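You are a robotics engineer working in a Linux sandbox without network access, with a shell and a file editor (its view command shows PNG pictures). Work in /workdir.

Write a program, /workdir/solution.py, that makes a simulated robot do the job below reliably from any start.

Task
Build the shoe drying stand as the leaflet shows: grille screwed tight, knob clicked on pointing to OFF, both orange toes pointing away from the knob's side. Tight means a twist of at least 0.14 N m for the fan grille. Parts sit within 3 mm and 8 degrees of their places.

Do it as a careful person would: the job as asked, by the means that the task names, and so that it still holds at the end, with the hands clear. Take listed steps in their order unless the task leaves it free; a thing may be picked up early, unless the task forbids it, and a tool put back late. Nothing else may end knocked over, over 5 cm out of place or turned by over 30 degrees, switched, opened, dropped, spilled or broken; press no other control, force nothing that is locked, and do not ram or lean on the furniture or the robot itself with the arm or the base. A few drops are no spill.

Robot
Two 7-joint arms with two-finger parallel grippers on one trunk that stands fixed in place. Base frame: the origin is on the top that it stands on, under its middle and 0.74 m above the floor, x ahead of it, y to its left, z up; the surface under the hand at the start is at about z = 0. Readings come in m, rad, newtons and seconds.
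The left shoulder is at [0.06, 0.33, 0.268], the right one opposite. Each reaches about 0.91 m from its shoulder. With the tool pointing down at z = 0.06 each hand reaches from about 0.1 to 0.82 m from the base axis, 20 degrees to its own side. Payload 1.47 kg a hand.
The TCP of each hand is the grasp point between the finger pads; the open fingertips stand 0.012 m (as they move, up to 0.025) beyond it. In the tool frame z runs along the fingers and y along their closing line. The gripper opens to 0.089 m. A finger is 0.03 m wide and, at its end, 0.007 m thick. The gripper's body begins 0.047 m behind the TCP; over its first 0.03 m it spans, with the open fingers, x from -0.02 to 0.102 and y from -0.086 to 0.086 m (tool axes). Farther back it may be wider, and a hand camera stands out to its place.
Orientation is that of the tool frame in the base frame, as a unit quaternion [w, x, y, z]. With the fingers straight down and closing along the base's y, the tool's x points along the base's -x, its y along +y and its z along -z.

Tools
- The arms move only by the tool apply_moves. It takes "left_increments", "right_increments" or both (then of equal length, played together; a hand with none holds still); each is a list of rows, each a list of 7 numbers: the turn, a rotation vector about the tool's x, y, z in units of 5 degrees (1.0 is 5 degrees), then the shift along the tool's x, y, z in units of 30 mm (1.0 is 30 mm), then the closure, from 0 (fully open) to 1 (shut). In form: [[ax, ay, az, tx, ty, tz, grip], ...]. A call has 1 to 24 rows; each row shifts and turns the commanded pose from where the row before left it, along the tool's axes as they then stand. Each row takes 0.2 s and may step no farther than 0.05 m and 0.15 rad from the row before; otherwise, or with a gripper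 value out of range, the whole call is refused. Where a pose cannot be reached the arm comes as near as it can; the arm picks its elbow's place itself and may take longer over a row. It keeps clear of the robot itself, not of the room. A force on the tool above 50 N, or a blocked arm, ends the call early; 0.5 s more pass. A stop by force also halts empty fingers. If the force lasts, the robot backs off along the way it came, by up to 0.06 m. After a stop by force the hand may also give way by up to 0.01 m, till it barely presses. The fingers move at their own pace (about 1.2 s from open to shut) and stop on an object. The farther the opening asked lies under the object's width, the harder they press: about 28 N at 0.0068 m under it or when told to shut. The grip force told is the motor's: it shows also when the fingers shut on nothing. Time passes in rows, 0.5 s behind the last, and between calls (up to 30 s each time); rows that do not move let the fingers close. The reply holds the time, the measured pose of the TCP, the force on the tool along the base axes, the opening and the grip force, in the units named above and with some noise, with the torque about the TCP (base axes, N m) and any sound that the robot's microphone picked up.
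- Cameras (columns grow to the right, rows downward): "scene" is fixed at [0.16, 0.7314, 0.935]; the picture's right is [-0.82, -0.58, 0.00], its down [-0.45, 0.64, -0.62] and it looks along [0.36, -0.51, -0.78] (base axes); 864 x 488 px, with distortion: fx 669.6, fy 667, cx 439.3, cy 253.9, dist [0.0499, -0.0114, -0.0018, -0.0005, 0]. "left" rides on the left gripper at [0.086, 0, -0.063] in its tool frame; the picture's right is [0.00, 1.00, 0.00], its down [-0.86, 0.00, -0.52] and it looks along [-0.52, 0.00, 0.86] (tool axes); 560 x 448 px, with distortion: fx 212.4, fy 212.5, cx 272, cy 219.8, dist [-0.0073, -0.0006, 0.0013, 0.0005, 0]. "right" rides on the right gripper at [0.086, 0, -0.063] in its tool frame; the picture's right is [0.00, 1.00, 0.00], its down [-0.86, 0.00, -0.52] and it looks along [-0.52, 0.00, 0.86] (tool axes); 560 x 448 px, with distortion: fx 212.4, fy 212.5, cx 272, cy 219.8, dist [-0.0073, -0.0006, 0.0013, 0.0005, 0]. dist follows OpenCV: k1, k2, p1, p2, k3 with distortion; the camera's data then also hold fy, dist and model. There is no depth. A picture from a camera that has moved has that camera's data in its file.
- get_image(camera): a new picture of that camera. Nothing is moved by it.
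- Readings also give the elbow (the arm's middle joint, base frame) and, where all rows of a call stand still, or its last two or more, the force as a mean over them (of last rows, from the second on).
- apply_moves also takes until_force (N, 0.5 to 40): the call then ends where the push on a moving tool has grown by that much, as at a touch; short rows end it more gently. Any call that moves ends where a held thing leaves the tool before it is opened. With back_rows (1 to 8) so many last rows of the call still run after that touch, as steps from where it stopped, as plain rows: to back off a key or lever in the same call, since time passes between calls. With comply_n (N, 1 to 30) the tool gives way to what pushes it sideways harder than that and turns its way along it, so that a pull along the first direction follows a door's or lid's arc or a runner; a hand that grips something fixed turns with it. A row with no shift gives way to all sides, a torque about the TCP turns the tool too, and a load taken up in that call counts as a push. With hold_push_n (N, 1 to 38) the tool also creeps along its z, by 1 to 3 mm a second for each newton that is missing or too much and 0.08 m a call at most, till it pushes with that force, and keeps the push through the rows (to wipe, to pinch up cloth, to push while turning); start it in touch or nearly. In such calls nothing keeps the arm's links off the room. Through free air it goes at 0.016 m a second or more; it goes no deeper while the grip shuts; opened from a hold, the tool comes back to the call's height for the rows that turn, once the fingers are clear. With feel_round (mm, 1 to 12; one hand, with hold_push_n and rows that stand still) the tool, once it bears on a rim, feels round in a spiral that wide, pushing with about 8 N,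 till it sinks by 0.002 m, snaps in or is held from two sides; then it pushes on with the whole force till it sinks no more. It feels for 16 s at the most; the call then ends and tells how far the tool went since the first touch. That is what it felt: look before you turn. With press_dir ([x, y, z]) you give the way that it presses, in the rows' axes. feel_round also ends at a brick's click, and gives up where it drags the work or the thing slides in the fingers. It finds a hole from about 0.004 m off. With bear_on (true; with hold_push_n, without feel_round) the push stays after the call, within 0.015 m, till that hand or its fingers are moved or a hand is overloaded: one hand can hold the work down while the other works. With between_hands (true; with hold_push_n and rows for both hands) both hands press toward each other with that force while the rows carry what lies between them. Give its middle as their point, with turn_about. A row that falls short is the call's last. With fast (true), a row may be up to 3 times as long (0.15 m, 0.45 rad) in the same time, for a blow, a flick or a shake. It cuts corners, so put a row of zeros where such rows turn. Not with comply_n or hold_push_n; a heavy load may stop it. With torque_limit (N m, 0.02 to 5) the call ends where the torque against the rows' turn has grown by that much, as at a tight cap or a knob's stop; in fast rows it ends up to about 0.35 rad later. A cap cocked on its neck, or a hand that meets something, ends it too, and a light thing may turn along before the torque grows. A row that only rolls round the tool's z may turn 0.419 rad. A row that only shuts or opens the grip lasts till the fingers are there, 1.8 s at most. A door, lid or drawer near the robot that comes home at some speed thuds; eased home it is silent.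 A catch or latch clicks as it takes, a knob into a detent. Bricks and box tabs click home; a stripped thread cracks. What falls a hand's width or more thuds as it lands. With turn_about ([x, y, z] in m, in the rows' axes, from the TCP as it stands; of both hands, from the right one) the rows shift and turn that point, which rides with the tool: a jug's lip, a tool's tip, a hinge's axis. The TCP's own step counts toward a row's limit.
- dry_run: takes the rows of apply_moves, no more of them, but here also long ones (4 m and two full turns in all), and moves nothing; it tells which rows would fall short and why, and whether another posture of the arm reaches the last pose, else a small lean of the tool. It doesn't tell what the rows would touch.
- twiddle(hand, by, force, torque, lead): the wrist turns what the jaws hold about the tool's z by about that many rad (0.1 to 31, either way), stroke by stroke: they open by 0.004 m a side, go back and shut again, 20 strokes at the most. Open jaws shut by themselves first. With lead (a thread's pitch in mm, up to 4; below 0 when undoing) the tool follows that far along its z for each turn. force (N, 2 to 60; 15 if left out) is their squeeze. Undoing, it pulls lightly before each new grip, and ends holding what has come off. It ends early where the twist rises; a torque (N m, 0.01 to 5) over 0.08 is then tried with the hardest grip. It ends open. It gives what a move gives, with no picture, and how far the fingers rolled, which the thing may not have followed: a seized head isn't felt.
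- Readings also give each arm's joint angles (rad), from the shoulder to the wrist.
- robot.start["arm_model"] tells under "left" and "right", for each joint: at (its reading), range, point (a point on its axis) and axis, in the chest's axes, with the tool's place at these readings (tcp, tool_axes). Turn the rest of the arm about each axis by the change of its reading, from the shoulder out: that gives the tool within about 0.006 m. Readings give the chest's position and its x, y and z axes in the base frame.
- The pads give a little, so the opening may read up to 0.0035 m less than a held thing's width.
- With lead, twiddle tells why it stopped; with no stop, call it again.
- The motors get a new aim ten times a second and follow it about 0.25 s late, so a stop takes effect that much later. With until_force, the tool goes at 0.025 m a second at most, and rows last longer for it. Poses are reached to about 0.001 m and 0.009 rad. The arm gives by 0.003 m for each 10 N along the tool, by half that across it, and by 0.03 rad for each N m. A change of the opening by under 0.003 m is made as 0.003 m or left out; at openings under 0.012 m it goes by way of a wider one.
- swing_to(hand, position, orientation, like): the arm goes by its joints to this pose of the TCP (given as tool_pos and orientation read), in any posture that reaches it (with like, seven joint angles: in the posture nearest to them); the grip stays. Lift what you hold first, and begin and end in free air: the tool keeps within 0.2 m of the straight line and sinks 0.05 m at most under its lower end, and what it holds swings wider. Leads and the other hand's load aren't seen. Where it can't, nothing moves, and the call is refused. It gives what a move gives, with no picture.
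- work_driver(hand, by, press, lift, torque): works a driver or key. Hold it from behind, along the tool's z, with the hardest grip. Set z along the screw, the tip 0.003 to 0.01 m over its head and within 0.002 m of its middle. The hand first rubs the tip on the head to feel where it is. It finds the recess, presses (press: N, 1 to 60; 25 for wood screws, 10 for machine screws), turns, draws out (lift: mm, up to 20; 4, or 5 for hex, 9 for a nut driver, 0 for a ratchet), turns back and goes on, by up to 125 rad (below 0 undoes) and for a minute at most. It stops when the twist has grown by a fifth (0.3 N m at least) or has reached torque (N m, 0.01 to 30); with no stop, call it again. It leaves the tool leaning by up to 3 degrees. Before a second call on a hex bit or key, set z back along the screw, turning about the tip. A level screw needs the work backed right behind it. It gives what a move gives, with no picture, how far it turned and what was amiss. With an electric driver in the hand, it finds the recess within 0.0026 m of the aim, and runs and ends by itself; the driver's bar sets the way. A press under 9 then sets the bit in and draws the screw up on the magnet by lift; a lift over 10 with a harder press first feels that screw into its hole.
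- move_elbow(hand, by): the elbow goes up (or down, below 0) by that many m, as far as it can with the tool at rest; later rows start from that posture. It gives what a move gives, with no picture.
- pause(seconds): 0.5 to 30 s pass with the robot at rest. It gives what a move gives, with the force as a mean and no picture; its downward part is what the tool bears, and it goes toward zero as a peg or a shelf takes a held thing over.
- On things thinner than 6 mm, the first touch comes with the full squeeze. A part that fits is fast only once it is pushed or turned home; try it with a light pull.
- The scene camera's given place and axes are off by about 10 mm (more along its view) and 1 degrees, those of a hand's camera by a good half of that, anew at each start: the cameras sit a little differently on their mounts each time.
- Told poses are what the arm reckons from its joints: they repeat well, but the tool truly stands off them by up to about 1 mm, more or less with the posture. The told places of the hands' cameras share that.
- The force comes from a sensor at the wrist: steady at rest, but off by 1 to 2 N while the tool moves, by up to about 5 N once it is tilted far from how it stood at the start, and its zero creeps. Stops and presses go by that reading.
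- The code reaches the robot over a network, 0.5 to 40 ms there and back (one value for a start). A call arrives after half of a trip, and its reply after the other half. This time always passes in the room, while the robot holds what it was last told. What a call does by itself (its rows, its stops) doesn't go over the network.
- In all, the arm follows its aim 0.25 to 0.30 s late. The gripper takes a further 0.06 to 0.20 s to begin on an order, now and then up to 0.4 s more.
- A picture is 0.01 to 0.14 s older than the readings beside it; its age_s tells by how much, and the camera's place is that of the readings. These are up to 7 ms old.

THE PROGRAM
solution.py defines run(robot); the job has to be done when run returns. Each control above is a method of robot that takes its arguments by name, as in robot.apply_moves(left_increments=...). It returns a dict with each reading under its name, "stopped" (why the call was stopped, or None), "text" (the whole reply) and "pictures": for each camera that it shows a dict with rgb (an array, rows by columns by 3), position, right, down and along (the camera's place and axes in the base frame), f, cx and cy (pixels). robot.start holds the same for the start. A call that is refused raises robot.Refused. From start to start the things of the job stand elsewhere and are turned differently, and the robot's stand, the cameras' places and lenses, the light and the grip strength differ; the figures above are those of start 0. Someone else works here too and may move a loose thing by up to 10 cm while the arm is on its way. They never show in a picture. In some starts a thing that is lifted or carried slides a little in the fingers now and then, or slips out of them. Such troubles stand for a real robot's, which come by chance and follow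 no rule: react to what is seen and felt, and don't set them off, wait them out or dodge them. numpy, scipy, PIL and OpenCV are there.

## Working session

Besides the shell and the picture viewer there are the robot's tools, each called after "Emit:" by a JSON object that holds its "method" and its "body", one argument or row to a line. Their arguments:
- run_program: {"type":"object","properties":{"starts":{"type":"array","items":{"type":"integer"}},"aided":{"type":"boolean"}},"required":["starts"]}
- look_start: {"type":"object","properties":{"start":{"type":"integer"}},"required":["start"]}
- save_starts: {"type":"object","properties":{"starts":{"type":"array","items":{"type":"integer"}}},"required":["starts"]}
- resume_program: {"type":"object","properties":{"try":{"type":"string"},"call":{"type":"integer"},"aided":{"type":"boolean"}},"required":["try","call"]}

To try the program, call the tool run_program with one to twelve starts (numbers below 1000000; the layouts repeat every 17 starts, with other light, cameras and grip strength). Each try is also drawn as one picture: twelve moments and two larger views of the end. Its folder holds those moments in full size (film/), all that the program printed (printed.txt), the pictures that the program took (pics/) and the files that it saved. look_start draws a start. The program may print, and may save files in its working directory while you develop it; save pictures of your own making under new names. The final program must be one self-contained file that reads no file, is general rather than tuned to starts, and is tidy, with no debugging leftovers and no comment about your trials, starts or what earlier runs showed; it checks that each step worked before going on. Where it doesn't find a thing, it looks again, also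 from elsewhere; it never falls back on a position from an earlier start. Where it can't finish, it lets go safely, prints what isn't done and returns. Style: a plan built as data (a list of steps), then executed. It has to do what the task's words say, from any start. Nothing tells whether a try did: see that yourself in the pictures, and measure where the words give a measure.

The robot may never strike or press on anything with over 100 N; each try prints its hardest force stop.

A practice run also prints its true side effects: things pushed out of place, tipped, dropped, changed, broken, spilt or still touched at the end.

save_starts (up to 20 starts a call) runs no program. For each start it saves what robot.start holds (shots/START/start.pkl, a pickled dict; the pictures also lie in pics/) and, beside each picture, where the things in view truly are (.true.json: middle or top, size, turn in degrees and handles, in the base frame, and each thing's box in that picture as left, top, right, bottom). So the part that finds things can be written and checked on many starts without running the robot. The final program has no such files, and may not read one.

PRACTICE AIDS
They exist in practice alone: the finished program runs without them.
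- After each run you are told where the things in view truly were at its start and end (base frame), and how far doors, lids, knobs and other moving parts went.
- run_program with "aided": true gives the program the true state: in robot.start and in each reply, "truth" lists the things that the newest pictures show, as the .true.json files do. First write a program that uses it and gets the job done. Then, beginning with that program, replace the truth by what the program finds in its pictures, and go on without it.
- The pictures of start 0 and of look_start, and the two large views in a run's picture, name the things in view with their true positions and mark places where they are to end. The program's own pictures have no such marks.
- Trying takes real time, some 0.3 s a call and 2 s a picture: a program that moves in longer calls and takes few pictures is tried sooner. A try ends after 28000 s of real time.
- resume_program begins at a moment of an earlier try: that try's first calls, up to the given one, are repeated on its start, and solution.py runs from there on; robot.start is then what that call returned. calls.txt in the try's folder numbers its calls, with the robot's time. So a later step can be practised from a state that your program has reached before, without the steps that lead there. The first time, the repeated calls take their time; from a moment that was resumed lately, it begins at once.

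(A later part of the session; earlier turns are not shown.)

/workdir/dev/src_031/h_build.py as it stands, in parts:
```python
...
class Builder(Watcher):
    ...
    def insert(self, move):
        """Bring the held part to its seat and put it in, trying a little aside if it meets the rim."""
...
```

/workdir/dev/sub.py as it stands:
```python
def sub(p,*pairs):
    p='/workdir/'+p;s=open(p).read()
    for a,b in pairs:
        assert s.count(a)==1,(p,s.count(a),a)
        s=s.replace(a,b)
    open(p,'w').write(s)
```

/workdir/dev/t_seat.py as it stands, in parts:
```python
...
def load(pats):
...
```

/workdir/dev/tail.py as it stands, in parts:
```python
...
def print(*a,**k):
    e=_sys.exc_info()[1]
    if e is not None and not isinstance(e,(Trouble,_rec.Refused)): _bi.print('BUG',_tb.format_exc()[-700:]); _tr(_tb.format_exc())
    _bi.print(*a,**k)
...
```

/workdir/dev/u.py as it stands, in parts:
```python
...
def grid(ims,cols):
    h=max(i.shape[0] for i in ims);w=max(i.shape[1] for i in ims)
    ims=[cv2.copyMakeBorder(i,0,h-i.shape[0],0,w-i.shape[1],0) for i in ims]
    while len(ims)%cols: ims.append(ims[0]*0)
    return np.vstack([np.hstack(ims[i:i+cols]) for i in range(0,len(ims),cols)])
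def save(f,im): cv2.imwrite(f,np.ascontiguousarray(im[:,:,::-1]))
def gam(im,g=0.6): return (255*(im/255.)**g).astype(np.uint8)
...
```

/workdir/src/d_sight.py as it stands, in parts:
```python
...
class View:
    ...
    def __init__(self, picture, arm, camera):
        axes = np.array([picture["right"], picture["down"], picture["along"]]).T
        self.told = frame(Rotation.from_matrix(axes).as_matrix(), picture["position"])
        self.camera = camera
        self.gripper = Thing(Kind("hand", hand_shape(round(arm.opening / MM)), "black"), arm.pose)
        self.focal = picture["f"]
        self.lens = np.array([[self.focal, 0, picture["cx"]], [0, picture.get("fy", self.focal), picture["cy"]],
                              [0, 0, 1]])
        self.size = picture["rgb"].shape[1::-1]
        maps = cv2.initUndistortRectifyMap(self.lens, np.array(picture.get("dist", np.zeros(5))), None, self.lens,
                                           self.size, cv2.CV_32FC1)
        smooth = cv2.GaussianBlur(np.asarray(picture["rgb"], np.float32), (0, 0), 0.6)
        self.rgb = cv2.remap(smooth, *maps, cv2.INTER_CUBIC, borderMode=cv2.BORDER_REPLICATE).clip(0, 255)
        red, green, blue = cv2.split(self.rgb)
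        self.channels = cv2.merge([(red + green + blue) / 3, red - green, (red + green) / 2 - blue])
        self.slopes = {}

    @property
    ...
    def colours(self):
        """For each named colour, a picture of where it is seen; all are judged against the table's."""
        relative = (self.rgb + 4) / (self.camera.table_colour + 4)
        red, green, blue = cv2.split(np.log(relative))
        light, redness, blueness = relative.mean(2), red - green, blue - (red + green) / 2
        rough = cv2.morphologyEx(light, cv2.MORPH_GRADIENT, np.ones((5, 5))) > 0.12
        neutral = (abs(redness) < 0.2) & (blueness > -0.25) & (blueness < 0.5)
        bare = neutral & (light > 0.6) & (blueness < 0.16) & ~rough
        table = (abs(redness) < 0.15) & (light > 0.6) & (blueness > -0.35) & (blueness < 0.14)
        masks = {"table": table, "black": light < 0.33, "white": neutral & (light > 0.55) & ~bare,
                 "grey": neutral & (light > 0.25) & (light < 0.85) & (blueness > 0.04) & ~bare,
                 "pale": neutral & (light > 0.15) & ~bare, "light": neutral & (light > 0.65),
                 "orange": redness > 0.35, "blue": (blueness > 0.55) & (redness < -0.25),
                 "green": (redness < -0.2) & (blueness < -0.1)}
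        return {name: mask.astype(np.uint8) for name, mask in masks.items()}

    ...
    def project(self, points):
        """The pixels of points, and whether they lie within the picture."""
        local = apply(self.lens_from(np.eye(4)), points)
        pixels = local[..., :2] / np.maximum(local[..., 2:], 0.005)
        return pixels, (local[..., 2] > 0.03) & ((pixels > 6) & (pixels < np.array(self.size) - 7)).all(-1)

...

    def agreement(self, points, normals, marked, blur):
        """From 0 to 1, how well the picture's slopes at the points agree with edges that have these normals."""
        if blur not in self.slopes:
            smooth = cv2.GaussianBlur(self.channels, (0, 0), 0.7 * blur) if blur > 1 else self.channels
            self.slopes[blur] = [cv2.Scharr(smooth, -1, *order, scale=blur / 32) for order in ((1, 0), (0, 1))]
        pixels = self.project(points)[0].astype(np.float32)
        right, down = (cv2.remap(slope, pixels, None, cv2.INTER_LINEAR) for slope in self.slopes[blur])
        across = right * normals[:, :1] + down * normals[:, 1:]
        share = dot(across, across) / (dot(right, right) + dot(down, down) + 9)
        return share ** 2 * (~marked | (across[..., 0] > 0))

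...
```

Emit:
{"method": "run_program", "body": {
  "starts": [40,41,42,43,44,45,46,47,48,49,50,51]
}}

```text
start 40: the program ran to its end; ended at 1348 s after 764 calls; force stops 0; side effects: none; picture: runs/033_start40/film.png
truly, at the start (base frame, m): drying stand base middle [0.612, 0.025, 0.039], turned -93.0 degrees; long air duct middle [0.504, 0.296, 0.048], turned 66.0 degrees; long air duct middle [0.779, -0.304, 0.048], turned 145.0 degrees; long air duct middle [0.356, 0.315, 0.048], turned 51.0 degrees; long air duct middle [0.859, -0.156, 0.048], turned -134.0 degrees; short air duct middle [0.453, 0.364, 0.036], turned 159.0 degrees; shoe nozzle middle [0.476, 0.153, 0.029], turned 21.0 degrees; glove paddle middle [0.655, 0.343, 0.04], turned 175.0 degrees; short air duct middle [0.807, -0.033, 0.036], turned 153.0 degrees; shoe nozzle middle [0.409, -0.225, 0.029], turned -82.0 degrees; glove paddle middle [0.683, -0.198, 0.04], turned -154.0 degrees; fan wheel middle [0.759, 0.142, 0.017], turned 41.0 degrees; odor filter middle [0.59, -0.288, 0.023], turned 122.0 degrees; fan grille middle [0.405, 0.03, 0.011], turned 74.0 degrees; timer knob middle [0.414, -0.09, 0.009], turned 171.0 degrees
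truly, at the end (base frame, m): drying stand base middle [0.591, 0.019, 0.039], turned -92.0 degrees; long air duct middle [0.555, 0.15, 0.1], turned 88.0 degrees; long air duct middle [0.546, -0.11, 0.1], turned 178.0 degrees; long air duct middle [0.635, -0.044, 0.1], turned 88.0 degrees; long air duct middle [0.639, 0.08, 0.1], turned -92.0 degrees; short air duct middle [0.638, 0.08, 0.168], turned 178.0 degrees; shoe nozzle middle [0.649, -0.045, 0.216], turned -92.0 degrees; glove paddle middle [0.554, 0.15, 0.172], turned 88.0 degrees; short air duct middle [0.635, -0.044, 0.168], turned 178.0 degrees; shoe nozzle middle [0.652, 0.079, 0.216], turned -92.0 degrees; glove paddle middle [0.546, -0.11, 0.172], turned -92.0 degrees; fan wheel middle [0.559, 0.021, 0.069], turned 36.0 degrees; odor filter middle [0.56, 0.092, 0.083], turned 87.0 degrees; fan grille middle [0.559, 0.02, 0.082], turned 124.0 degrees; timer knob middle [0.544, -0.049, 0.061], turned -91.0 degrees
Trouble at 'check the stand': a part is no longer in its seat
Trouble at 'put the filter in its slot': the fingers did not shut rightly on the filter
Trouble at 'put the filter in its slot': the fingers did not shut rightly on the filter
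Trouble at 'put the filter in its slot': the fingers did not shut rightly on the filter
Trouble at 'put the filter in its slot': the fingers did not shut rightly on the filter
Trouble at 'put the filter in its slot': the fingers did not shut rightly on the filter
Trouble at 'put the filter in its slot': the fingers did not shut rightly on the filter
Trouble at 'put the filter in its slot': the fingers did not shut rightly on the filter
Trouble at 'put the filter in its slot': the fingers did not shut rightly on the filter
Not done: put the filter in its slot; put the long ducts on the base; put the short ducts on the rear long ducts; put the nozzles on the short ducts, toes away from the knob's side; put the paddles on the front long ducts; check the stand; take the hands away

start 41: the program ran to its end; ended at 872 s after 542 calls; force stops 0; side effects: none; picture: runs/033_start41/film.png
truly, at the start (base frame, m): drying stand base middle [0.455, -0.272, 0.039], turned 118.0 degrees; long air duct middle [0.383, 0.067, 0.048], turned 146.0 degrees; long air duct middle [0.275, -0.424, 0.048], turned 133.0 degrees; long air duct middle [0.712, 0.194, 0.048], turned -57.0 degrees; long air duct middle [0.149, -0.22, 0.048], turned 171.0 degrees; short air duct middle [0.614, 0.122, 0.036], turned -82.0 degrees; shoe nozzle middle [0.587, -0.107, 0.029], turned -144.0 degrees; glove paddle middle [0.398, -0.005, 0.04], turned -117.0 degrees; short air duct middle [0.238, -0.305, 0.036], turned 139.0 degrees; shoe nozzle middle [0.198, -0.116, 0.029], turned -123.0 degrees; glove paddle middle [0.268, -0.064, 0.04], turned 28.0 degrees; fan wheel middle [0.633, 0.041, 0.017], turned 13.0 degrees; odor filter middle [0.5, 0.052, 0.023], turned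 42.0 degrees; fan grille middle [0.292, 0.101, 0.011], turned 132.0 degrees; timer knob middle [0.168, -0.389, 0.009], turned 2.0 degrees; leaflet middle [0.85, -0.007, 0.133], turned -138.0 degrees
truly, at the end (base frame, m): drying stand base middle [0.456, -0.273, 0.039], turned 118.0 degrees; long air duct middle [0.43, -0.139, 0.1], turned 118.0 degrees; long air duct middle [0.552, -0.368, 0.1], turned -152.0 degrees; long air duct middle [0.385, -0.239, 0.1], turned -62.0 degrees; long air duct middle [0.445, -0.349, 0.1], turned 118.0 degrees; short air duct middle [0.385, -0.24, 0.168], turned -152.0 degrees; shoe nozzle middle [0.431, -0.355, 0.216], turned 118.0 degrees; glove paddle middle [0.43, -0.139, 0.172], turned -62.0 degrees; short air duct middle [0.444, -0.349, 0.168], turned -62.0 degrees; shoe nozzle middle [0.372, -0.247, 0.216], turned 118.0 degrees; glove paddle middle [0.552, -0.368, 0.172], turned 118.0 degrees; fan wheel middle [0.484, -0.257, 0.069], turned -1.0 degrees; odor filter middle [0.521, -0.319, 0.075], turned 118.0 degrees; fan grille middle [0.484, -0.257, 0.082], turned 118.0 degrees; timer knob middle [0.462, -0.19, 0.061], turned 119.0 degrees
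The stand is built.

start 42: the program ran to its end; ended at 1133 s after 593 calls; force stops 0; side effects: none; picture: runs/033_start42/film.png
truly, at the start (base frame, m): drying stand base middle [0.647, 0.006, 0.039], turned -91.0 degrees; long air duct middle [0.422, 0.136, 0.048], turned -129.0 degrees; long air duct middle [0.719, -0.23, 0.048], turned -179.0 degrees; long air duct middle [0.828, -0.001, 0.048], turned 100.0 degrees; long air duct middle [0.659, -0.283, 0.048], turned 93.0 degrees; short air duct middle [0.703, 0.365, 0.036], turned -42.0 degrees; shoe nozzle middle [0.571, 0.237, 0.029], turned -37.0 degrees; glove paddle middle [0.762, 0.211, 0.04], turned 86.0 degrees; short air duct middle [0.524, -0.296, 0.036], turned 175.0 degrees; shoe nozzle middle [0.776, -0.366, 0.029], turned -132.0 degrees; glove paddle middle [0.497, -0.055, 0.04], turned -75.0 degrees; fan wheel middle [0.352, 0.121, 0.017], turned -24.0 degrees; odor filter middle [0.446, -0.139, 0.023], turned -131.0 degrees; fan grille middle [0.474, 0.05, 0.011], turned 61.0 degrees; timer knob middle [0.613, -0.223, 0.009], turned 142.0 degrees
truly, at the end (base frame, m): drying stand base middle [0.589, 0.008, 0.039], turned -90.0 degrees; long air duct middle [0.547, 0.137, 0.1], turned -90.0 degrees; long air duct middle [0.634, 0.07, 0.1], turned -179.0 degrees; long air duct middle [0.549, -0.123, 0.1], turned 90.0 degrees; long air duct middle [0.635, -0.054, 0.1], turned 90.0 degrees; short air duct middle [0.634, 0.07, 0.168], turned 0.0 degrees; shoe nozzle middle [0.648, 0.069, 0.216], turned -90.0 degrees; glove paddle middle [0.547, 0.138, 0.172], turned 90.0 degrees; short air duct middle [0.634, -0.054, 0.168], turned -180.0 degrees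; shoe nozzle middle [0.648, -0.054, 0.216], turned -89.0 degrees; glove paddle middle [0.549, -0.123, 0.172], turned -90.0 degrees; fan wheel middle [0.556, 0.007, 0.069], turned -156.0 degrees; odor filter middle [0.551, 0.08, 0.076], turned -90.0 degrees; fan grille middle [0.557, 0.007, 0.082], turned 28.0 degrees; timer knob middle [0.544, -0.063, 0.061], turned -89.0 degrees
Trouble at 'set the grille on the housing': the base is not where it was
The stand is built.

start 43: the program ran to its end; ended at 967 s after 546 calls; force stops 0; side effects: none; picture: runs/033_start43/film.png
truly, at the start (base frame, m): drying stand base middle [0.541, -0.04, 0.039], turned -88.0 degrees; long air duct middle [0.386, -0.067, 0.048], turned 64.0 degrees; long air duct middle [0.681, -0.157, 0.048], turned 25.0 degrees; long air duct middle [0.524, 0.359, 0.048], turned -80.0 degrees; long air duct middle [0.516, -0.452, 0.048], turned 28.0 degrees; short air duct middle [0.348, 0.142, 0.036], turned -9.0 degrees; shoe nozzle middle [0.649, 0.181, 0.029], turned -84.0 degrees; glove paddle middle [0.544, 0.199, 0.04], turned -125.0 degrees; short air duct middle [0.465, -0.3, 0.036], turned 12.0 degrees; shoe nozzle middle [0.694, -0.316, 0.029], turned -69.0 degrees; glove paddle middle [0.433, -0.437, 0.04], turned -31.0 degrees; fan wheel middle [0.4, 0.067, 0.017], turned 13.0 degrees; odor filter middle [0.429, -0.221, 0.023], turned 6.0 degrees; fan grille middle [0.709, -0.024, 0.011], turned 65.0 degrees; timer knob middle [0.346, -0.147, 0.009], turned -126.0 degrees
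truly, at the end (base frame, m): drying stand base middle [0.541, -0.04, 0.039], turned -88.0 degrees; long air duct middle [0.506, -0.172, 0.1], turned 2.0 degrees; long air duct middle [0.585, 0.024, 0.1], turned 2.0 degrees; long air duct middle [0.497, 0.089, 0.1], turned -88.0 degrees; long air duct middle [0.589, -0.101, 0.1], turned 2.0 degrees; short air duct middle [0.585, 0.023, 0.168], turned 92.0 degrees; shoe nozzle middle [0.599, 0.024, 0.216], turned -88.0 degrees; glove paddle middle [0.496, 0.089, 0.172], turned 92.0 degrees; short air duct middle [0.589, -0.101, 0.168], turned 2.0 degrees; shoe nozzle middle [0.603, -0.101, 0.216], turned -88.0 degrees; glove paddle middle [0.505, -0.172, 0.172], turned 92.0 degrees; fan wheel middle [0.51, -0.041, 0.069], turned 14.0 degrees; odor filter middle [0.502, 0.03, 0.075], turned -88.0 degrees; fan grille middle [0.509, -0.041, 0.082], turned 68.0 degrees; timer knob middle [0.499, -0.112, 0.061], turned -87.0 degrees
Trouble at 'put the nozzles on the short ducts, toes away from the knob's side': the left arm stopped in row 6 (left hand): the held thing left the tool
The stand is built.

start 44: the program ran to its end; ended at 1035 s after 543 calls; force stops 0; side effects: none; picture: runs/033_start44/film.png
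truly, at the start (base frame, m): drying stand base middle [0.636, 0.043, 0.039], turned -94.0 degrees; long air duct middle [0.552, 0.365, 0.048], turned 17.0 degrees; long air duct middle [0.661, -0.391, 0.048], turned -151.0 degrees; long air duct middle [0.511, 0.451, 0.048], turned 17.0 degrees; long air duct middle [0.481, -0.048, 0.048], turned -156.0 degrees; short air duct middle [0.436, 0.312, 0.036], turned -69.0 degrees; shoe nozzle middle [0.707, 0.392, 0.029], turned 123.0 degrees; glove paddle middle [0.574, 0.25, 0.04], turned -158.0 degrees; short air duct middle [0.546, -0.195, 0.036], turned 100.0 degrees; shoe nozzle middle [0.465, -0.307, 0.029], turned 127.0 degrees; glove paddle middle [0.413, -0.174, 0.04], turned 30.0 degrees; fan wheel middle [0.388, 0.122, 0.017], turned -151.0 degrees; odor filter middle [0.78, -0.082, 0.023], turned 110.0 degrees; fan grille middle [0.399, -0.021, 0.011], turned 142.0 degrees; timer knob middle [0.695, -0.266, 0.009], turned 35.0 degrees
truly, at the end (base frame, m): drying stand base middle [0.583, 0.032, 0.039], turned -92.0 degrees; long air duct middle [0.631, 0.093, 0.1], turned -2.0 degrees; long air duct middle [0.626, -0.032, 0.1], turned 178.0 degrees; long air duct middle [0.548, 0.164, 0.1], turned -2.0 degrees; long air duct middle [0.538, -0.096, 0.1], turned 178.0 degrees; short air duct middle [0.631, 0.092, 0.168], turned -92.0 degrees; shoe nozzle middle [0.645, 0.092, 0.216], turned -92.0 degrees; glove paddle middle [0.547, 0.164, 0.172], turned 88.0 degrees; short air duct middle [0.626, -0.032, 0.168], turned 178.0 degrees; shoe nozzle middle [0.64, -0.033, 0.216], turned -93.0 degrees; glove paddle middle [0.537, -0.096, 0.172], turned 88.0 degrees; fan wheel middle [0.551, 0.034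, 0.069], turned -156.0 degrees; odor filter middle [0.55, 0.105, 0.075], turned 87.0 degrees; fan grille middle [0.551, 0.034, 0.082], turned 146.0 degrees; timer knob middle [0.535, -0.036, 0.061], turned -94.0 degrees
The stand is built.

start 45: the program ran to its end; ended at 1128 s after 597 calls; force stops 0; side effects: none; picture: runs/033_start45/film.png
truly, at the start (base frame, m): drying stand base middle [0.752, -0.074, 0.039], turned -2.0 degrees; long air duct middle [0.533, 0.141, 0.048], turned -39.0 degrees; long air duct middle [0.788, -0.252, 0.048], turned 156.0 degrees; long air duct middle [0.458, 0.142, 0.048], turned -54.0 degrees; long air duct middle [0.315, -0.299, 0.048], turned -63.0 degrees; short air duct middle [0.344, 0.168, 0.036], turned 113.0 degrees; shoe nozzle middle [0.583, 0.067, 0.029], turned 65.0 degrees; glove paddle middle [0.499, 0.314, 0.04], turned 83.0 degrees; short air duct middle [0.718, -0.232, 0.036], turned 26.0 degrees; shoe nozzle middle [0.348, -0.028, 0.029], turned 35.0 degrees; glove paddle middle [0.624, -0.352, 0.04], turned 35.0 degrees; fan wheel middle [0.59, 0.258, 0.017], turned -67.0 degrees; odor filter middle [0.313, -0.157, 0.023], turned -173.0 degrees; fan grille middle [0.45, -0.047, 0.011], turned -23.0 degrees; timer knob middle [0.618, -0.233, 0.009], turned 124.0 degrees
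truly, at the end (base frame, m): drying stand base middle [0.567, -0.099, 0.039], turned -9.0 degrees; long air duct middle [0.512, -0.044, 0.1], turned -9.0 degrees; long air duct middle [0.635, -0.064, 0.1], turned 171.0 degrees; long air duct middle [0.432, -0.119, 0.1], turned -9.0 degrees; long air duct middle [0.689, -0.159, 0.1], turned -99.0 degrees; glove paddle middle [0.688, -0.159, 0.172], turned -8.0 degrees; short air duct middle [0.634, -0.064, 0.168], turned 81.0 degrees; shoe nozzle middle [0.636, -0.05, 0.216], turned -9.0 degrees; glove paddle middle [0.432, -0.119, 0.172], turned -9.0 degrees; fan wheel middle [0.561, -0.131, 0.069], turned -120.0 degrees; odor filter middle [0.49, -0.123, 0.075], turned 171.0 degrees; fan grille middle [0.562, -0.131, 0.082], turned -72.0 degrees; timer knob middle [0.629, -0.155, 0.061], turned -8.0 degrees
The stand is built.

start 46: the program did not end by itself; ended at 65 s after 41 calls; force stops 0; side effects: none; picture: runs/033_start46/film.png
truly, at the start (base frame, m): drying stand base middle [0.722, -0.148, 0.039], turned 179.0 degrees; long air duct middle [0.541, 0.109, 0.048], turned 99.0 degrees; long air duct middle [0.361, -0.062, 0.048], turned 72.0 degrees; long air duct middle [0.638, 0.206, 0.048], turned 24.0 degrees; long air duct middle [0.78, -0.309, 0.048], turned -94.0 degrees; short air duct middle [0.283, 0.082, 0.036], turned -40.0 degrees; shoe nozzle middle [0.753, 0.378, 0.029], turned -162.0 degrees; glove paddle middle [0.633, 0.3, 0.04], turned 95.0 degrees; short air duct middle [0.489, -0.188, 0.036], turned -55.0 degrees; shoe nozzle middle [0.459, -0.338, 0.029], turned -122.0 degrees; glove paddle middle [0.271, -0.184, 0.04], turned -96.0 degrees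; fan wheel middle [0.479, 0.101, 0.017], turned 81.0 degrees; odor filter middle [0.396, -0.207, 0.023], turned 78.0 degrees; fan grille middle [0.549, 0.01, 0.011], turned 102.0 degrees; timer knob middle [0.46, -0.069, 0.009], turned 110.0 degrees
truly, at the end (base frame, m): drying stand base middle [0.722, -0.148, 0.039], turned 179.0 degrees; long air duct middle [0.541, 0.109, 0.048], turned 99.0 degrees; long air duct middle [0.361, -0.062, 0.048], turned 72.0 degrees; long air duct middle [0.638, 0.206, 0.048], turned 24.0 degrees; long air duct middle [0.78, -0.309, 0.048], turned -94.0 degrees; short air duct middle [0.283, 0.082, 0.036], turned -40.0 degrees; shoe nozzle middle [0.753, 0.378, 0.029], turned -162.0 degrees; glove paddle middle [0.633, 0.3, 0.04], turned 95.0 degrees; short air duct middle [0.489, -0.188, 0.036], turned -55.0 degrees; shoe nozzle middle [0.459, -0.338, 0.029], turned -122.0 degrees; fan wheel middle [0.479, 0.101, 0.017], turned 81.0 degrees; odor filter middle [0.396, -0.207, 0.023], turned 78.0 degrees; fan grille middle [0.549, 0.01, 0.011], turned 102.0 degrees; timer knob middle [0.46, -0.069, 0.009], turned 110.0 degrees

start 47: the program ran to its end; ended at 1173 s after 611 calls; force stops 0; side effects: none; picture: runs/033_start47/film.png
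truly, at the start (base frame, m): drying stand base middle [0.683, -0.03, 0.039], turned -92.0 degrees; long air duct middle [0.853, 0.047, 0.048], turned -122.0 degrees; long air duct middle [0.847, -0.116, 0.048], turned -86.0 degrees; long air duct middle [0.584, 0.355, 0.048], turned 66.0 degrees; long air duct middle [0.844, -0.195, 0.048], turned 136.0 degrees; short air duct middle [0.523, 0.075, 0.036], turned 23.0 degrees; shoe nozzle middle [0.735, 0.375, 0.029], turned -170.0 degrees; glove paddle middle [0.717, 0.229, 0.04], turned -79.0 degrees; short air duct middle [0.918, -0.173, 0.036], turned -106.0 degrees; shoe nozzle middle [0.703, -0.36, 0.029], turned 170.0 degrees; glove paddle middle [0.623, -0.488, 0.04], turned -117.0 degrees; fan wheel middle [0.637, 0.275, 0.017], turned -61.0 degrees; odor filter middle [0.702, -0.262, 0.023], turned 106.0 degrees; fan grille middle [0.542, -0.008, 0.011], turned 160.0 degrees; timer knob middle [0.571, -0.253, 0.009], turned -57.0 degrees
truly, at the end (base frame, m): drying stand base middle [0.584, 0.005, 0.039], turned -99.0 degrees; long air duct middle [0.524, -0.117, 0.1], turned 170.0 degrees; long air duct middle [0.619, -0.064, 0.1], turned -99.0 degrees; long air duct middle [0.64, 0.059, 0.1], turned 81.0 degrees; long air duct middle [0.566, 0.14, 0.1], turned 171.0 degrees; short air duct middle [0.64, 0.059, 0.168], turned 170.0 degrees; shoe nozzle middle [0.654, 0.057, 0.216], turned -100.0 degrees; glove paddle middle [0.565, 0.14, 0.172], turned -99.0 degrees; short air duct middle [0.619, -0.064, 0.168], turned -99.0 degrees; shoe nozzle middle [0.633, -0.066, 0.216], turned -99.0 degrees; glove paddle middle [0.523, -0.117, 0.172], turned -100.0 degrees; fan wheel middle [0.552,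 0.01, 0.069], turned -18.0 degrees; odor filter middle [0.561, 0.082, 0.075], turned 81.0 degrees; fan grille middle [0.553, 0.01, 0.082], turned 108.0 degrees; timer knob middle [0.529, -0.057, 0.061], turned -96.0 degrees
The stand is built.

start 48: the program ran to its end; ended at 1148 s after 596 calls; force stops 0; side effects: none; picture: runs/033_start48/film.png
truly, at the start (base frame, m): drying stand base middle [0.693, -0.014, 0.039], turned -89.0 degrees; long air duct middle [0.664, 0.238, 0.048], turned 53.0 degrees; long air duct middle [0.57, -0.436, 0.048], turned 42.0 degrees; long air duct middle [0.716, 0.327, 0.048], turned 65.0 degrees; long air duct middle [0.695, -0.226, 0.048], turned 139.0 degrees; short air duct middle [0.558, 0.354, 0.036], turned -49.0 degrees; shoe nozzle middle [0.552, -0.154, 0.029], turned -165.0 degrees; glove paddle middle [0.518, 0.18, 0.04], turned 152.0 degrees; short air duct middle [0.496, -0.348, 0.036], turned 59.0 degrees; shoe nozzle middle [0.835, -0.051, 0.029], turned -29.0 degrees; glove paddle middle [0.479, -0.222, 0.04], turned 69.0 degrees; fan wheel middle [0.543, 0.285, 0.017], turned 87.0 degrees; odor filter middle [0.578, 0.19, 0.023], turned -17.0 degrees; fan grille middle [0.476, 0.073, 0.011], turned -20.0 degrees; timer knob middle [0.568, 0.041, 0.009], turned 121.0 degrees
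truly, at the end (base frame, m): drying stand base middle [0.576, -0.025, 0.039], turned -93.0 degrees; long air duct middle [0.543, 0.107, 0.1], turned 87.0 degrees; long air duct middle [0.528, -0.152, 0.1], turned 87.0 degrees; long air duct middle [0.625, 0.035, 0.1], turned -3.0 degrees; long air duct middle [0.618, -0.089, 0.1], turned 87.0 degrees; short air duct middle [0.625, 0.035, 0.168], turned -93.0 degrees; shoe nozzle middle [0.639, 0.034, 0.216], turned -93.0 degrees; glove paddle middle [0.528, -0.152, 0.172], turned 87.0 degrees; short air duct middle [0.618, -0.089, 0.168], turned 87.0 degrees; shoe nozzle middle [0.631, -0.09, 0.216], turned -93.0 degrees; glove paddle middle [0.542, 0.107, 0.172], turned 88.0 degrees; fan wheel middle [0.543, -0.023, 0.069], turned 1.0 degrees; odor filter middle [0.544, 0.049, 0.076], turned -93.0 degrees; fan grille middle [0.544, -0.023, 0.082], turned -21.0 degrees; timer knob middle [0.527, -0.092, 0.061], turned -92.0 degrees
The stand is built.

start 49: the program ran to its end; ended at 861 s after 539 calls; force stops 0; side effects: none; picture: runs/033_start49/film.png
truly, at the start (base frame, m): drying stand base middle [0.631, -0.01, 0.039], turned -9.0 degrees; long air duct middle [0.555, 0.38, 0.048], turned -7.0 degrees; long air duct middle [0.295, -0.01, 0.048], turned -55.0 degrees; long air duct middle [0.44, 0.375, 0.048], turned -81.0 degrees; long air duct middle [0.569, -0.162, 0.048], turned 133.0 degrees; short air duct middle [0.414, 0.095, 0.036], turned -172.0 degrees; shoe nozzle middle [0.379, 0.289, 0.029], turned -147.0 degrees; glove paddle middle [0.231, 0.062, 0.04], turned -85.0 degrees; short air duct middle [0.777, -0.161, 0.036], turned 143.0 degrees; shoe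 nozzle middle [0.341, -0.34, 0.029], turned 85.0 degrees; glove paddle middle [0.337, -0.105, 0.04], turned -173.0 degrees; fan wheel middle [0.396, 0.191, 0.017], turned 1.0 degrees; odor filter middle [0.682, -0.184, 0.023], turned 55.0 degrees; fan grille middle [0.523, 0.191, 0.011], turned -68.0 degrees; timer knob middle [0.418, -0.037, 0.009], turned 130.0 degrees
truly, at the end (base frame, m): drying stand base middle [0.552, -0.019, 0.039], turned -19.0 degrees; long air duct middle [0.416, -0.014, 0.1], turned -19.0 degrees; long air duct middle [0.508, 0.045, 0.1], turned -19.0 degrees; long air duct middle [0.625, 0.005, 0.1], turned -109.0 degrees; long air duct middle [0.662, -0.099, 0.1], turned 71.0 degrees; short air duct middle [0.508, 0.045, 0.168], turned -109.0 degrees; shoe nozzle middle [0.512, 0.058, 0.216], turned -19.0 degrees; glove paddle middle [0.415, -0.014, 0.172], turned -19.0 degrees; short air duct middle [0.625, 0.005, 0.168], turned 161.0 degrees; shoe nozzle middle [0.63, 0.019, 0.216], turned -19.0 degrees; glove paddle middle [0.662, -0.098, 0.172], turned 162.0 degrees; fan wheel middle [0.541, -0.049, 0.069], turned -29.0 degrees; odor filter middle [0.473, -0.029, 0.075], turned 161.0 degrees; fan grille middle [0.542, -0.049, 0.082], turned -83.0 degrees; timer knob middle [0.604, -0.084, 0.061], turned -21.0 degrees
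The stand is built.

start 50: the program ran to its end; ended at 1171 s after 694 calls; force stops 0; side effects: none; picture: runs/033_start50/film.png
truly, at the start (base frame, m): drying stand base middle [0.695, 0.06, 0.039], turned -90.0 degrees; long air duct middle [0.549, 0.146, 0.048], turned -49.0 degrees; long air duct middle [0.555, -0.22, 0.048], turned 64.0 degrees; long air duct middle [0.67, 0.303, 0.048], turned 46.0 degrees; long air duct middle [0.893, -0.075, 0.048], turned -24.0 degrees; short air duct middle [0.602, 0.441, 0.036], turned 3.0 degrees; shoe nozzle middle [0.672, 0.451, 0.029], turned 29.0 degrees; glove paddle middle [0.769, 0.348, 0.04], turned 0.0 degrees; short air duct middle [0.746, -0.229, 0.036], turned 42.0 degrees; shoe nozzle middle [0.614, -0.331, 0.029], turned 135.0 degrees; glove paddle middle [0.872, -0.185, 0.04], turned 104.0 degrees; fan wheel middle [0.406, 0.14, 0.017], turned -95.0 degrees; odor filter middle [0.789, 0.273, 0.023], turned -122.0 degrees; fan grille middle [0.556, -0.142, 0.011], turned 70.0 degrees; timer knob middle [0.572, 0.046, 0.009], turned 58.0 degrees
truly, at the end (base frame, m): drying stand base middle [0.587, -0.008, 0.039], turned -88.0 degrees; long air duct middle [0.551, -0.139, 0.1], turned -88.0 degrees; long air duct middle [0.635, -0.068, 0.1], turned -178.0 degrees; long air duct middle [0.632, 0.056, 0.1], turned 92.0 degrees; long air duct middle [0.544, 0.121, 0.1], turned 92.0 degrees; short air duct middle [0.632, 0.056, 0.168], turned 2.0 degrees; shoe nozzle middle [0.646, 0.057, 0.216], turned -88.0 degrees; glove paddle middle [0.55, -0.139, 0.172], turned -88.0 degrees; short air duct middle [0.635, -0.068, 0.168], turned 2.0 degrees; shoe nozzle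 middle [0.649, -0.067, 0.216], turned -88.0 degrees; glove paddle middle [0.543, 0.121, 0.172], turned 92.0 degrees; fan wheel middle [0.556, -0.008, 0.069], turned -136.0 degrees; odor filter middle [0.549, 0.063, 0.075], turned -88.0 degrees; fan grille middle [0.555, -0.008, 0.082], turned 121.0 degrees; timer knob middle [0.544, -0.079, 0.061], turned -91.0 degrees
Trouble at 'have the base within reach': the base is not where it was
Trouble at 'lay out the parts that are hard to get at': the left arm stopped in row 9 (left hand): the held thing left the tool
The stand is built.

start 51: the program ran to its end; ended at 1018 s after 516 calls; force stops 0; side effects: none; picture: runs/033_start51/film.png
truly, at the start (base frame, m): drying stand base middle [0.504, 0.044, 0.039], turned -97.0 degrees; long air duct middle [0.301, 0.311, 0.048], turned 38.0 degrees; long air duct middle [0.218, -0.067, 0.048], turned 143.0 degrees; long air duct middle [0.503, 0.373, 0.048], turned -61.0 degrees; long air duct middle [0.246, -0.208, 0.048], turned 141.0 degrees; short air duct middle [0.447, 0.265, 0.036], turned 178.0 degrees; shoe nozzle middle [0.363, 0.02, 0.029], turned 158.0 degrees; glove paddle middle [0.584, 0.39, 0.04], turned -71.0 degrees; short air duct middle [0.448, -0.169, 0.036], turned -86.0 degrees; shoe nozzle middle [0.466, -0.321, 0.029], turned 21.0 degrees; glove paddle middle [0.334, -0.183, 0.04], turned -9.0 degrees; fan wheel middle [0.412, 0.41, 0.017], turned 48.0 degrees; odor filter middle [0.347, -0.09, 0.023], turned 68.0 degrees; fan grille middle [0.166, 0.112, 0.011], turned 49.0 degrees; timer knob middle [0.312, 0.119, 0.009], turned 160.0 degrees
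truly, at the end (base frame, m): drying stand base middle [0.504, 0.044, 0.039], turned -97.0 degrees; long air duct middle [0.557, 0.1, 0.1], turned -7.0 degrees; long air duct middle [0.449, -0.08, 0.1], turned 83.0 degrees; long air duct middle [0.48, 0.178, 0.1], turned -97.0 degrees; long air duct middle [0.542, -0.023, 0.1], turned 83.0 degrees; short air duct middle [0.542, -0.023, 0.168], turned 173.0 degrees; shoe nozzle middle [0.571, 0.098, 0.216], turned -97.0 degrees; glove paddle middle [0.48, 0.178, 0.172], turned -97.0 degrees; short air duct middle [0.558, 0.1, 0.168], turned -7.0 degrees; shoe nozzle middle [0.556, -0.025, 0.216], turned -97.0 degrees; glove paddle middle [0.448, -0.08, 0.172], turned 83.0 degrees; fan wheel middle [0.472, 0.048, 0.069], turned 0.0 degrees; odor filter middle [0.478, 0.12, 0.075], turned 83.0 degrees; fan grille middle [0.473, 0.048, 0.082], turned 92.0 degrees; timer knob middle [0.451, -0.02, 0.061], turned -97.0 degrees
The stand is built.
```

```bash
cd /workdir; ls -la --time-style=full-iso runs/033_start46 runs/033_start46/pics | head -50; cat runs/033_start46/printed.txt; tail -5 runs/033_start46/calls.txt; ls -ld --time-style=full-iso runs/033*; dmesg 2>/dev/null | tail -10; free -m
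```

```text
runs/033_start46:
total 1780
drwxr-xr-x   4 agent agent    4096 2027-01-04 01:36:40.630164614 +0000 .
drwxr-xr-x 130 agent agent    4096 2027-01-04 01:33:49.570158362 +0000 ..
-rw-r--r--   1 agent agent     855 1970-01-01 00:00:00.000000000 +0000 calls.txt
drwxr-xr-x   2 agent agent    4096 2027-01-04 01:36:40.442164607 +0000 film
-rw-r--r--   1 agent agent 1684818 1970-01-01 00:00:00.000000000 +0000 film.png
drwxr-xr-x   2 agent agent    4096 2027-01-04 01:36:34.602164394 +0000 pics
-rw-r--r--   1 agent agent       0 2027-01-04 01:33:21.804437082 +0000 printed.txt
-rw-r--r--   1 agent agent  114411 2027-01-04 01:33:21.501186550 +0000 solution.py

runs/033_start46/pics:
total 6204
drwxr-xr-x 2 agent agent   4096 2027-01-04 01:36:34.602164394 +0000 .
drwxr-xr-x 4 agent agent   4096 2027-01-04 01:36:40.630164614 +0000 ..
-rw-r--r-- 1 agent agent    275 1970-01-01 00:00:00.000000000 +0000 000_left.json
-rw-r--r-- 1 agent agent 352253 1970-01-01 00:00:00.000000000 +0000 000_left.png
-rw-r--r-- 1 agent agent    275 1970-01-01 00:00:00.000000000 +0000 000_right.json
-rw-r--r-- 1 agent agent 341858 1970-01-01 00:00:00.000000000 +0000 000_right.png
-rw-r--r-- 1 agent agent    276 1970-01-01 00:00:00.000000000 +0000 000_scene.json
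-rw-r--r-- 1 agent agent 551666 1970-01-01 00:00:00.000000000 +0000 000_scene.png
-rw-r--r-- 1 agent agent    278 1970-01-01 00:00:00.000000000 +0000 006_left.json
-rw-r--r-- 1 agent agent 358492 1970-01-01 00:00:00.000000000 +0000 006_left.png
-rw-r--r-- 1 agent agent    275 1970-01-01 00:00:00.000000000 +0000 008_left.json
-rw-r--r-- 1 agent agent 364337 1970-01-01 00:00:00.000000000 +0000 008_left.png
-rw-r--r-- 1 agent agent    278 1970-01-01 00:00:00.000000000 +0000 011_left.json
-rw-r--r-- 1 agent agent 352564 1970-01-01 00:00:00.000000000 +0000 011_left.png
-rw-r--r-- 1 agent agent    281 1970-01-01 00:00:00.000000000 +0000 013_left.json
-rw-r--r-- 1 agent agent 354958 1970-01-01 00:00:00.000000000 +0000 013_left.png
-rw-r--r-- 1 agent agent    278 1970-01-01 00:00:00.000000000 +0000 016_left.json
-rw-r--r-- 1 agent agent 363524 1970-01-01 00:00:00.000000000 +0000 016_left.png
-rw-r--r-- 1 agent agent    281 1970-01-01 00:00:00.000000000 +0000 019_left.json
-rw-r--r-- 1 agent agent 359384 1970-01-01 00:00:00.000000000 +0000 019_left.png
-rw-r--r-- 1 agent agent    277 1970-01-01 00:00:00.000000000 +0000 023_left.json
-rw-r--r-- 1 agent agent 359386 1970-01-01 00:00:00.000000000 +0000 023_left.png
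-rw-r--r-- 1 agent agent    279 1970-01-01 00:00:00.000000000 +0000 033_right.json
-rw-r--r-- 1 agent agent 352087 1970-01-01 00:00:00.000000000 +0000 033_right.png
-rw-r--r-- 1 agent agent    278 1970-01-01 00:00:00.000000000 +0000 036_right.json
-rw-r--r-- 1 agent agent 346944 1970-01-01 00:00:00.000000000 +0000 036_right.png
-rw-r--r-- 1 agent agent    279 1970-01-01 00:00:00.000000000 +0000 038_right.json
-rw-r--r-- 1 agent agent 341326 1970-01-01 00:00:00.000000000 +0000 038_right.png
-rw-r--r-- 1 agent agent    279 1970-01-01 00:00:00.000000000 +0000 041_right.json
-rw-r--r-- 1 agent agent 357041 1970-01-01 00:00:00.000000000 +0000 041_right.png
-rw-r--r-- 1 agent agent    277 1970-01-01 00:00:00.000000000 +0000 043_right.json
-rw-r--r-- 1 agent agent 366156 1970-01-01 00:00:00.000000000 +0000 043_right.png
-rw-r--r-- 1 agent agent    281 1970-01-01 00:00:00.000000000 +0000 047_right.json
-rw-r--r-- 1 agent agent 367440 1970-01-01 00:00:00.000000000 +0000 047_right.png
-rw-r--r-- 1 agent agent    279 1970-01-01 00:00:00.000000000 +0000 051_right.json
-rw-r--r-- 1 agent agent 359365 1970-01-01 00:00:00.000000000 +0000 051_right.png
37 56.8 s apply_moves
38 56.9 s get_image
39 60.9 s apply_moves
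40 64.7 s apply_moves
41 64.8 s get_image
drwxr-xr-x 4 agent agent 4096 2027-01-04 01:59:06.230213795 +0000 runs/033_start40
drwxr-xr-x 4 agent agent 4096 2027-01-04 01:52:29.646199300 +0000 runs/033_start41
drwxr-xr-x 4 agent agent 4096 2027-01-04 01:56:11.750207418 +0000 runs/033_start42
drwxr-xr-x 4 agent agent 4096 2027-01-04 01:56:37.070208343 +0000 runs/033_start43
drwxr-xr-x 4 agent agent 4096 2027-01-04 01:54:47.422204336 +0000 runs/033_start44
drwxr-xr-x 4 agent agent 4096 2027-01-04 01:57:03.174209297 +0000 runs/033_start45
drwxr-xr-x 4 agent agent 4096 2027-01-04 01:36:40.630164614 +0000 runs/033_start46
drwxr-xr-x 4 agent agent 4096 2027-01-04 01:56:50.938208850 +0000 runs/033_start47
drwxr-xr-x 4 agent agent 4096 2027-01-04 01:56:50.998208852 +0000 runs/033_start48
drwxr-xr-x 4 agent agent 4096 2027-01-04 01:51:39.202197456 +0000 runs/033_start49
drwxr-xr-x 4 agent agent 4096 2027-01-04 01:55:35.510206093 +0000 runs/033_start50
drwxr-xr-x 4 agent agent 4096 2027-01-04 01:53:57.802202522 +0000 runs/033_start51
               total        used        free      shared  buff/cache   available
Mem:            3984         334        3679          13         190        3650
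Swap:              0           0           0
```

View /workdir/runs/033_start45/film.png

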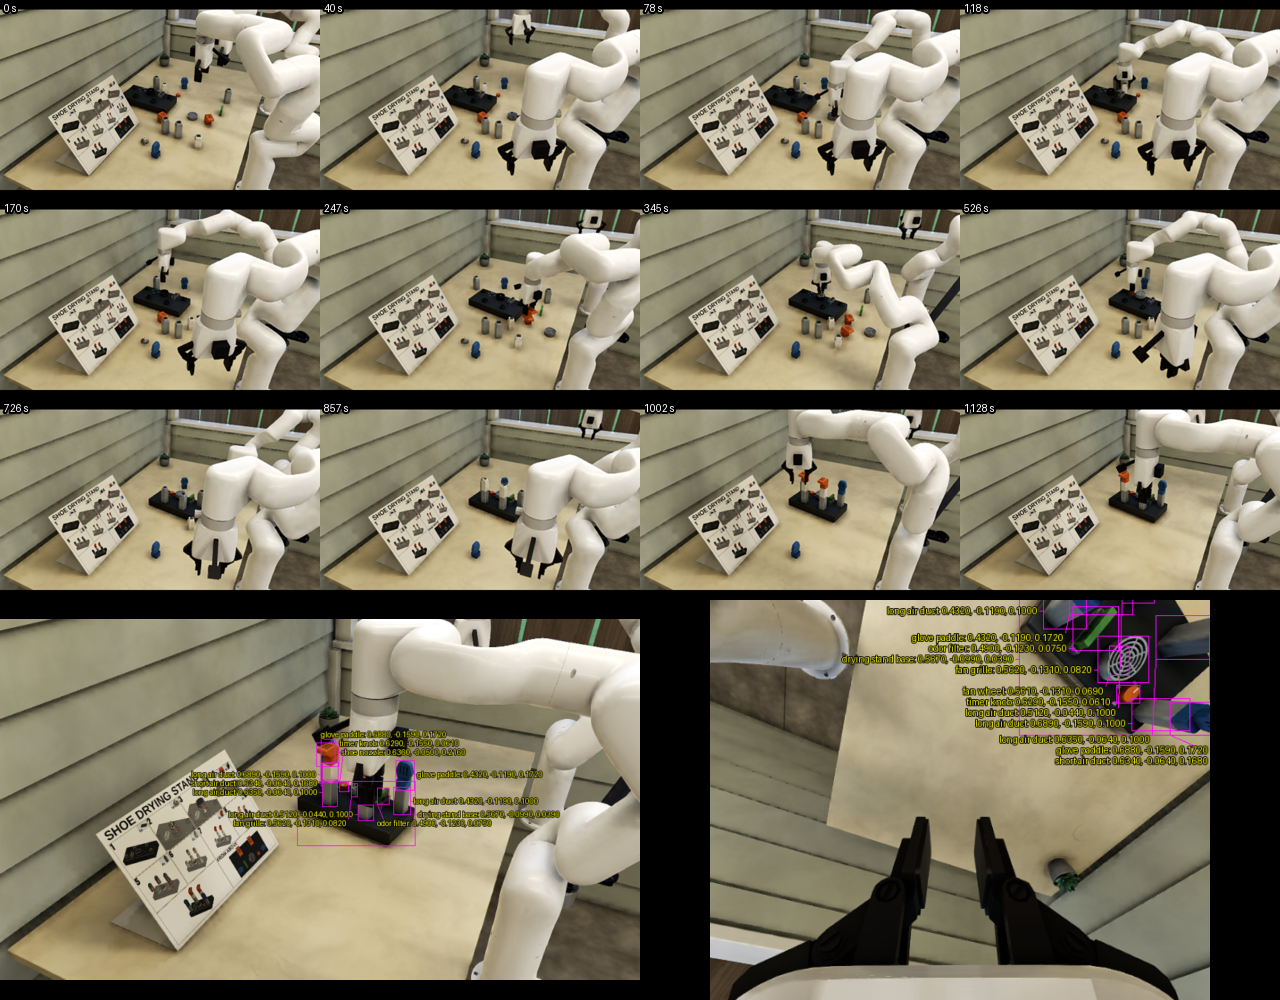

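View /workdir/runs/033_start40/film.png

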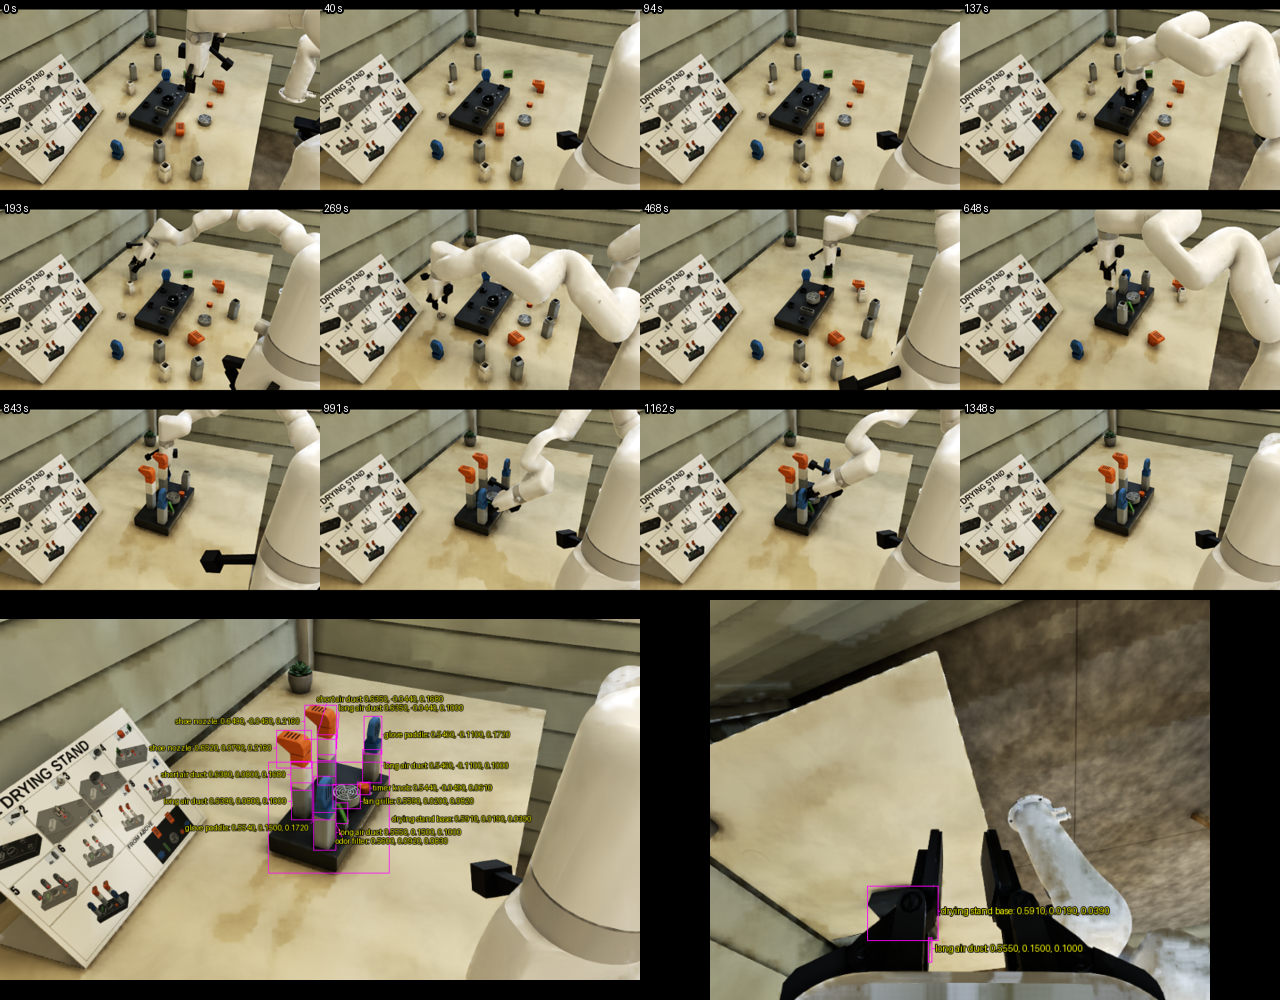

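```bash
cd /workdir && python - <<'E'
import sys; sys.path.insert(0,'dev')
from sub import sub
sub('src/d_sight.py',
("""        self.rgb = cv2.remap(smooth, *maps, cv2.INTER_CUBIC, borderMode=cv2.BORDER_REPLICATE).clip(0, 255)
        red, green, blue = cv2.split(self.rgb)
""","""        rgb = cv2.remap(smooth, *maps, cv2.INTER_CUBIC, borderMode=cv2.BORDER_REPLICATE).clip(0, 255)
        red, green, blue = cv2.split(rgb)
        self.rgb = rgb.astype(np.float16)
"""),
("""        relative = (self.rgb + 4) / (self.camera.table_colour + 4)
""","""        relative = (self.rgb.astype(np.float32) + 4) / (self.camera.table_colour + 4)
"""),
("""        if blur not in self.slopes:
            smooth = cv2.GaussianBlur(self.channels, (0, 0), 0.7 * blur) if blur > 1 else self.channels
            self.slopes[blur] = [cv2.Scharr(smooth, -1, *order, scale=blur / 32) for order in ((1, 0), (0, 1))]
        pixels = self.project(points)[0].astype(np.float32)
        right, down = (cv2.remap(slope, pixels, None, cv2.INTER_LINEAR) for slope in self.slopes[blur])
""","""        pixels = self.project(points)[0].astype(np.float32)
        right, down = (cv2.remap(slope, pixels, None, cv2.INTER_LINEAR) / np.float32(64) for slope in self.slopes(blur))
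"""),
("""        self.slopes = {}
""","""        self.kept_slopes = {}
"""),
("""    def agreement(self,""",'''    def slopes(self, blur):
        """The blurred picture's slopes to the right and down, in 64ths. To spare memory, few blurs are kept."""
        if blur not in self.kept_slopes:
            smooth = cv2.GaussianBlur(self.channels, (0, 0), 0.7 * blur) if blur > 1 else self.channels
            new = [cv2.Scharr(smooth, -1, *order, scale=2 * blur).astype(np.int16) for order in ((1, 0), (0, 1))]
            self.kept_slopes = {key: kept for key, kept in self.kept_slopes.items() if key == 1} | {blur: new}
        return self.kept_slopes[blur]

    def agreement(self,'''))
E
python dev/t21.py; python - <<'E'
import sys,glob;sys.path.insert(0,'/workdir/dev')
import u,cv2,numpy as np,json
F=[f for f in sorted(glob.glob('/workdir/runs/033_start40/pics/*.png'),key=lambda f:int(f.split('/')[-1].split('_')[0])) if '/000_' not in f]
ims=[]
def cut(p):
    j=json.load(open(F[p-1][:-3]+'json'));d=np.array([.5615,.092,.085])-j['position'];z=d@j['along']
    c=np.array([j['cx']+j['f']*(d@j['right'])/z,j['cy']+j['f']*(d@j['down'])/z]).astype(int);r=int(.05*j['f']/z)
    im=cv2.getRectSubPix(cv2.imread(F[p-1])[:,:,::-1].copy(),(2*r,2*r),tuple(map(float,c)));im=cv2.resize(u.gam(im,.7),(320,320),interpolation=cv2.INTER_CUBIC);cv2.putText(im,str(p),(5,20),0,.6,(255,255,0));return im,np.hypot(*d[:2]),j['position'][2]
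for p in [56,57,58,59,107,108,109,110,111,112,113,114]: i,a,b=cut(p);ims.append(i);print(p,F[p-1][-14:],a,b)
u.save('/tmp/a.png',u.grid(ims,4))
E
```

```text
import ['85352', '85352', '41288']
run ['101380', '100484', '56420']
views ['190048', '190048', '140132']
find_base ['266904', '266904', '214924']
find_standing ['299904', '295284', '243176']
find_standing ['299904', '295296', '243188']
bearings 13s ['299904', '185988', '132608']
41.37719715380945
restaging ['299904', '197544', '143588']
lane ['299904', '197732', '143776']
rummage ['299904', '219648', '165692']
find ['329060', '240600', '186644']
views ['329060', '218716', '164760']
survey rummage ['397172', '285208', '231252']
56 /328_right.png 0.08232308303264649 0.2139
57 /336_right.png 0.08680167049083791 0.2038
58 s/348_left.png 0.17304450294649643 0.2079
59 s/351_left.png 0.17135416540020262 0.1459
107 s/640_left.png 0.08725462738445454 0.3378
108 s/642_left.png 0.08505398285794734 0.3378
109 s/644_left.png 0.08535414459767025 0.3388
110 s/646_left.png 0.08756511862608304 0.3378
111 /657_right.png 0.013038404810405309 0.2741
112 s/669_left.png 0.08722224486906993 0.338
113 s/671_left.png 0.0842784076736147 0.338
114 s/673_left.png 0.08453023127851954 0.3382
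```

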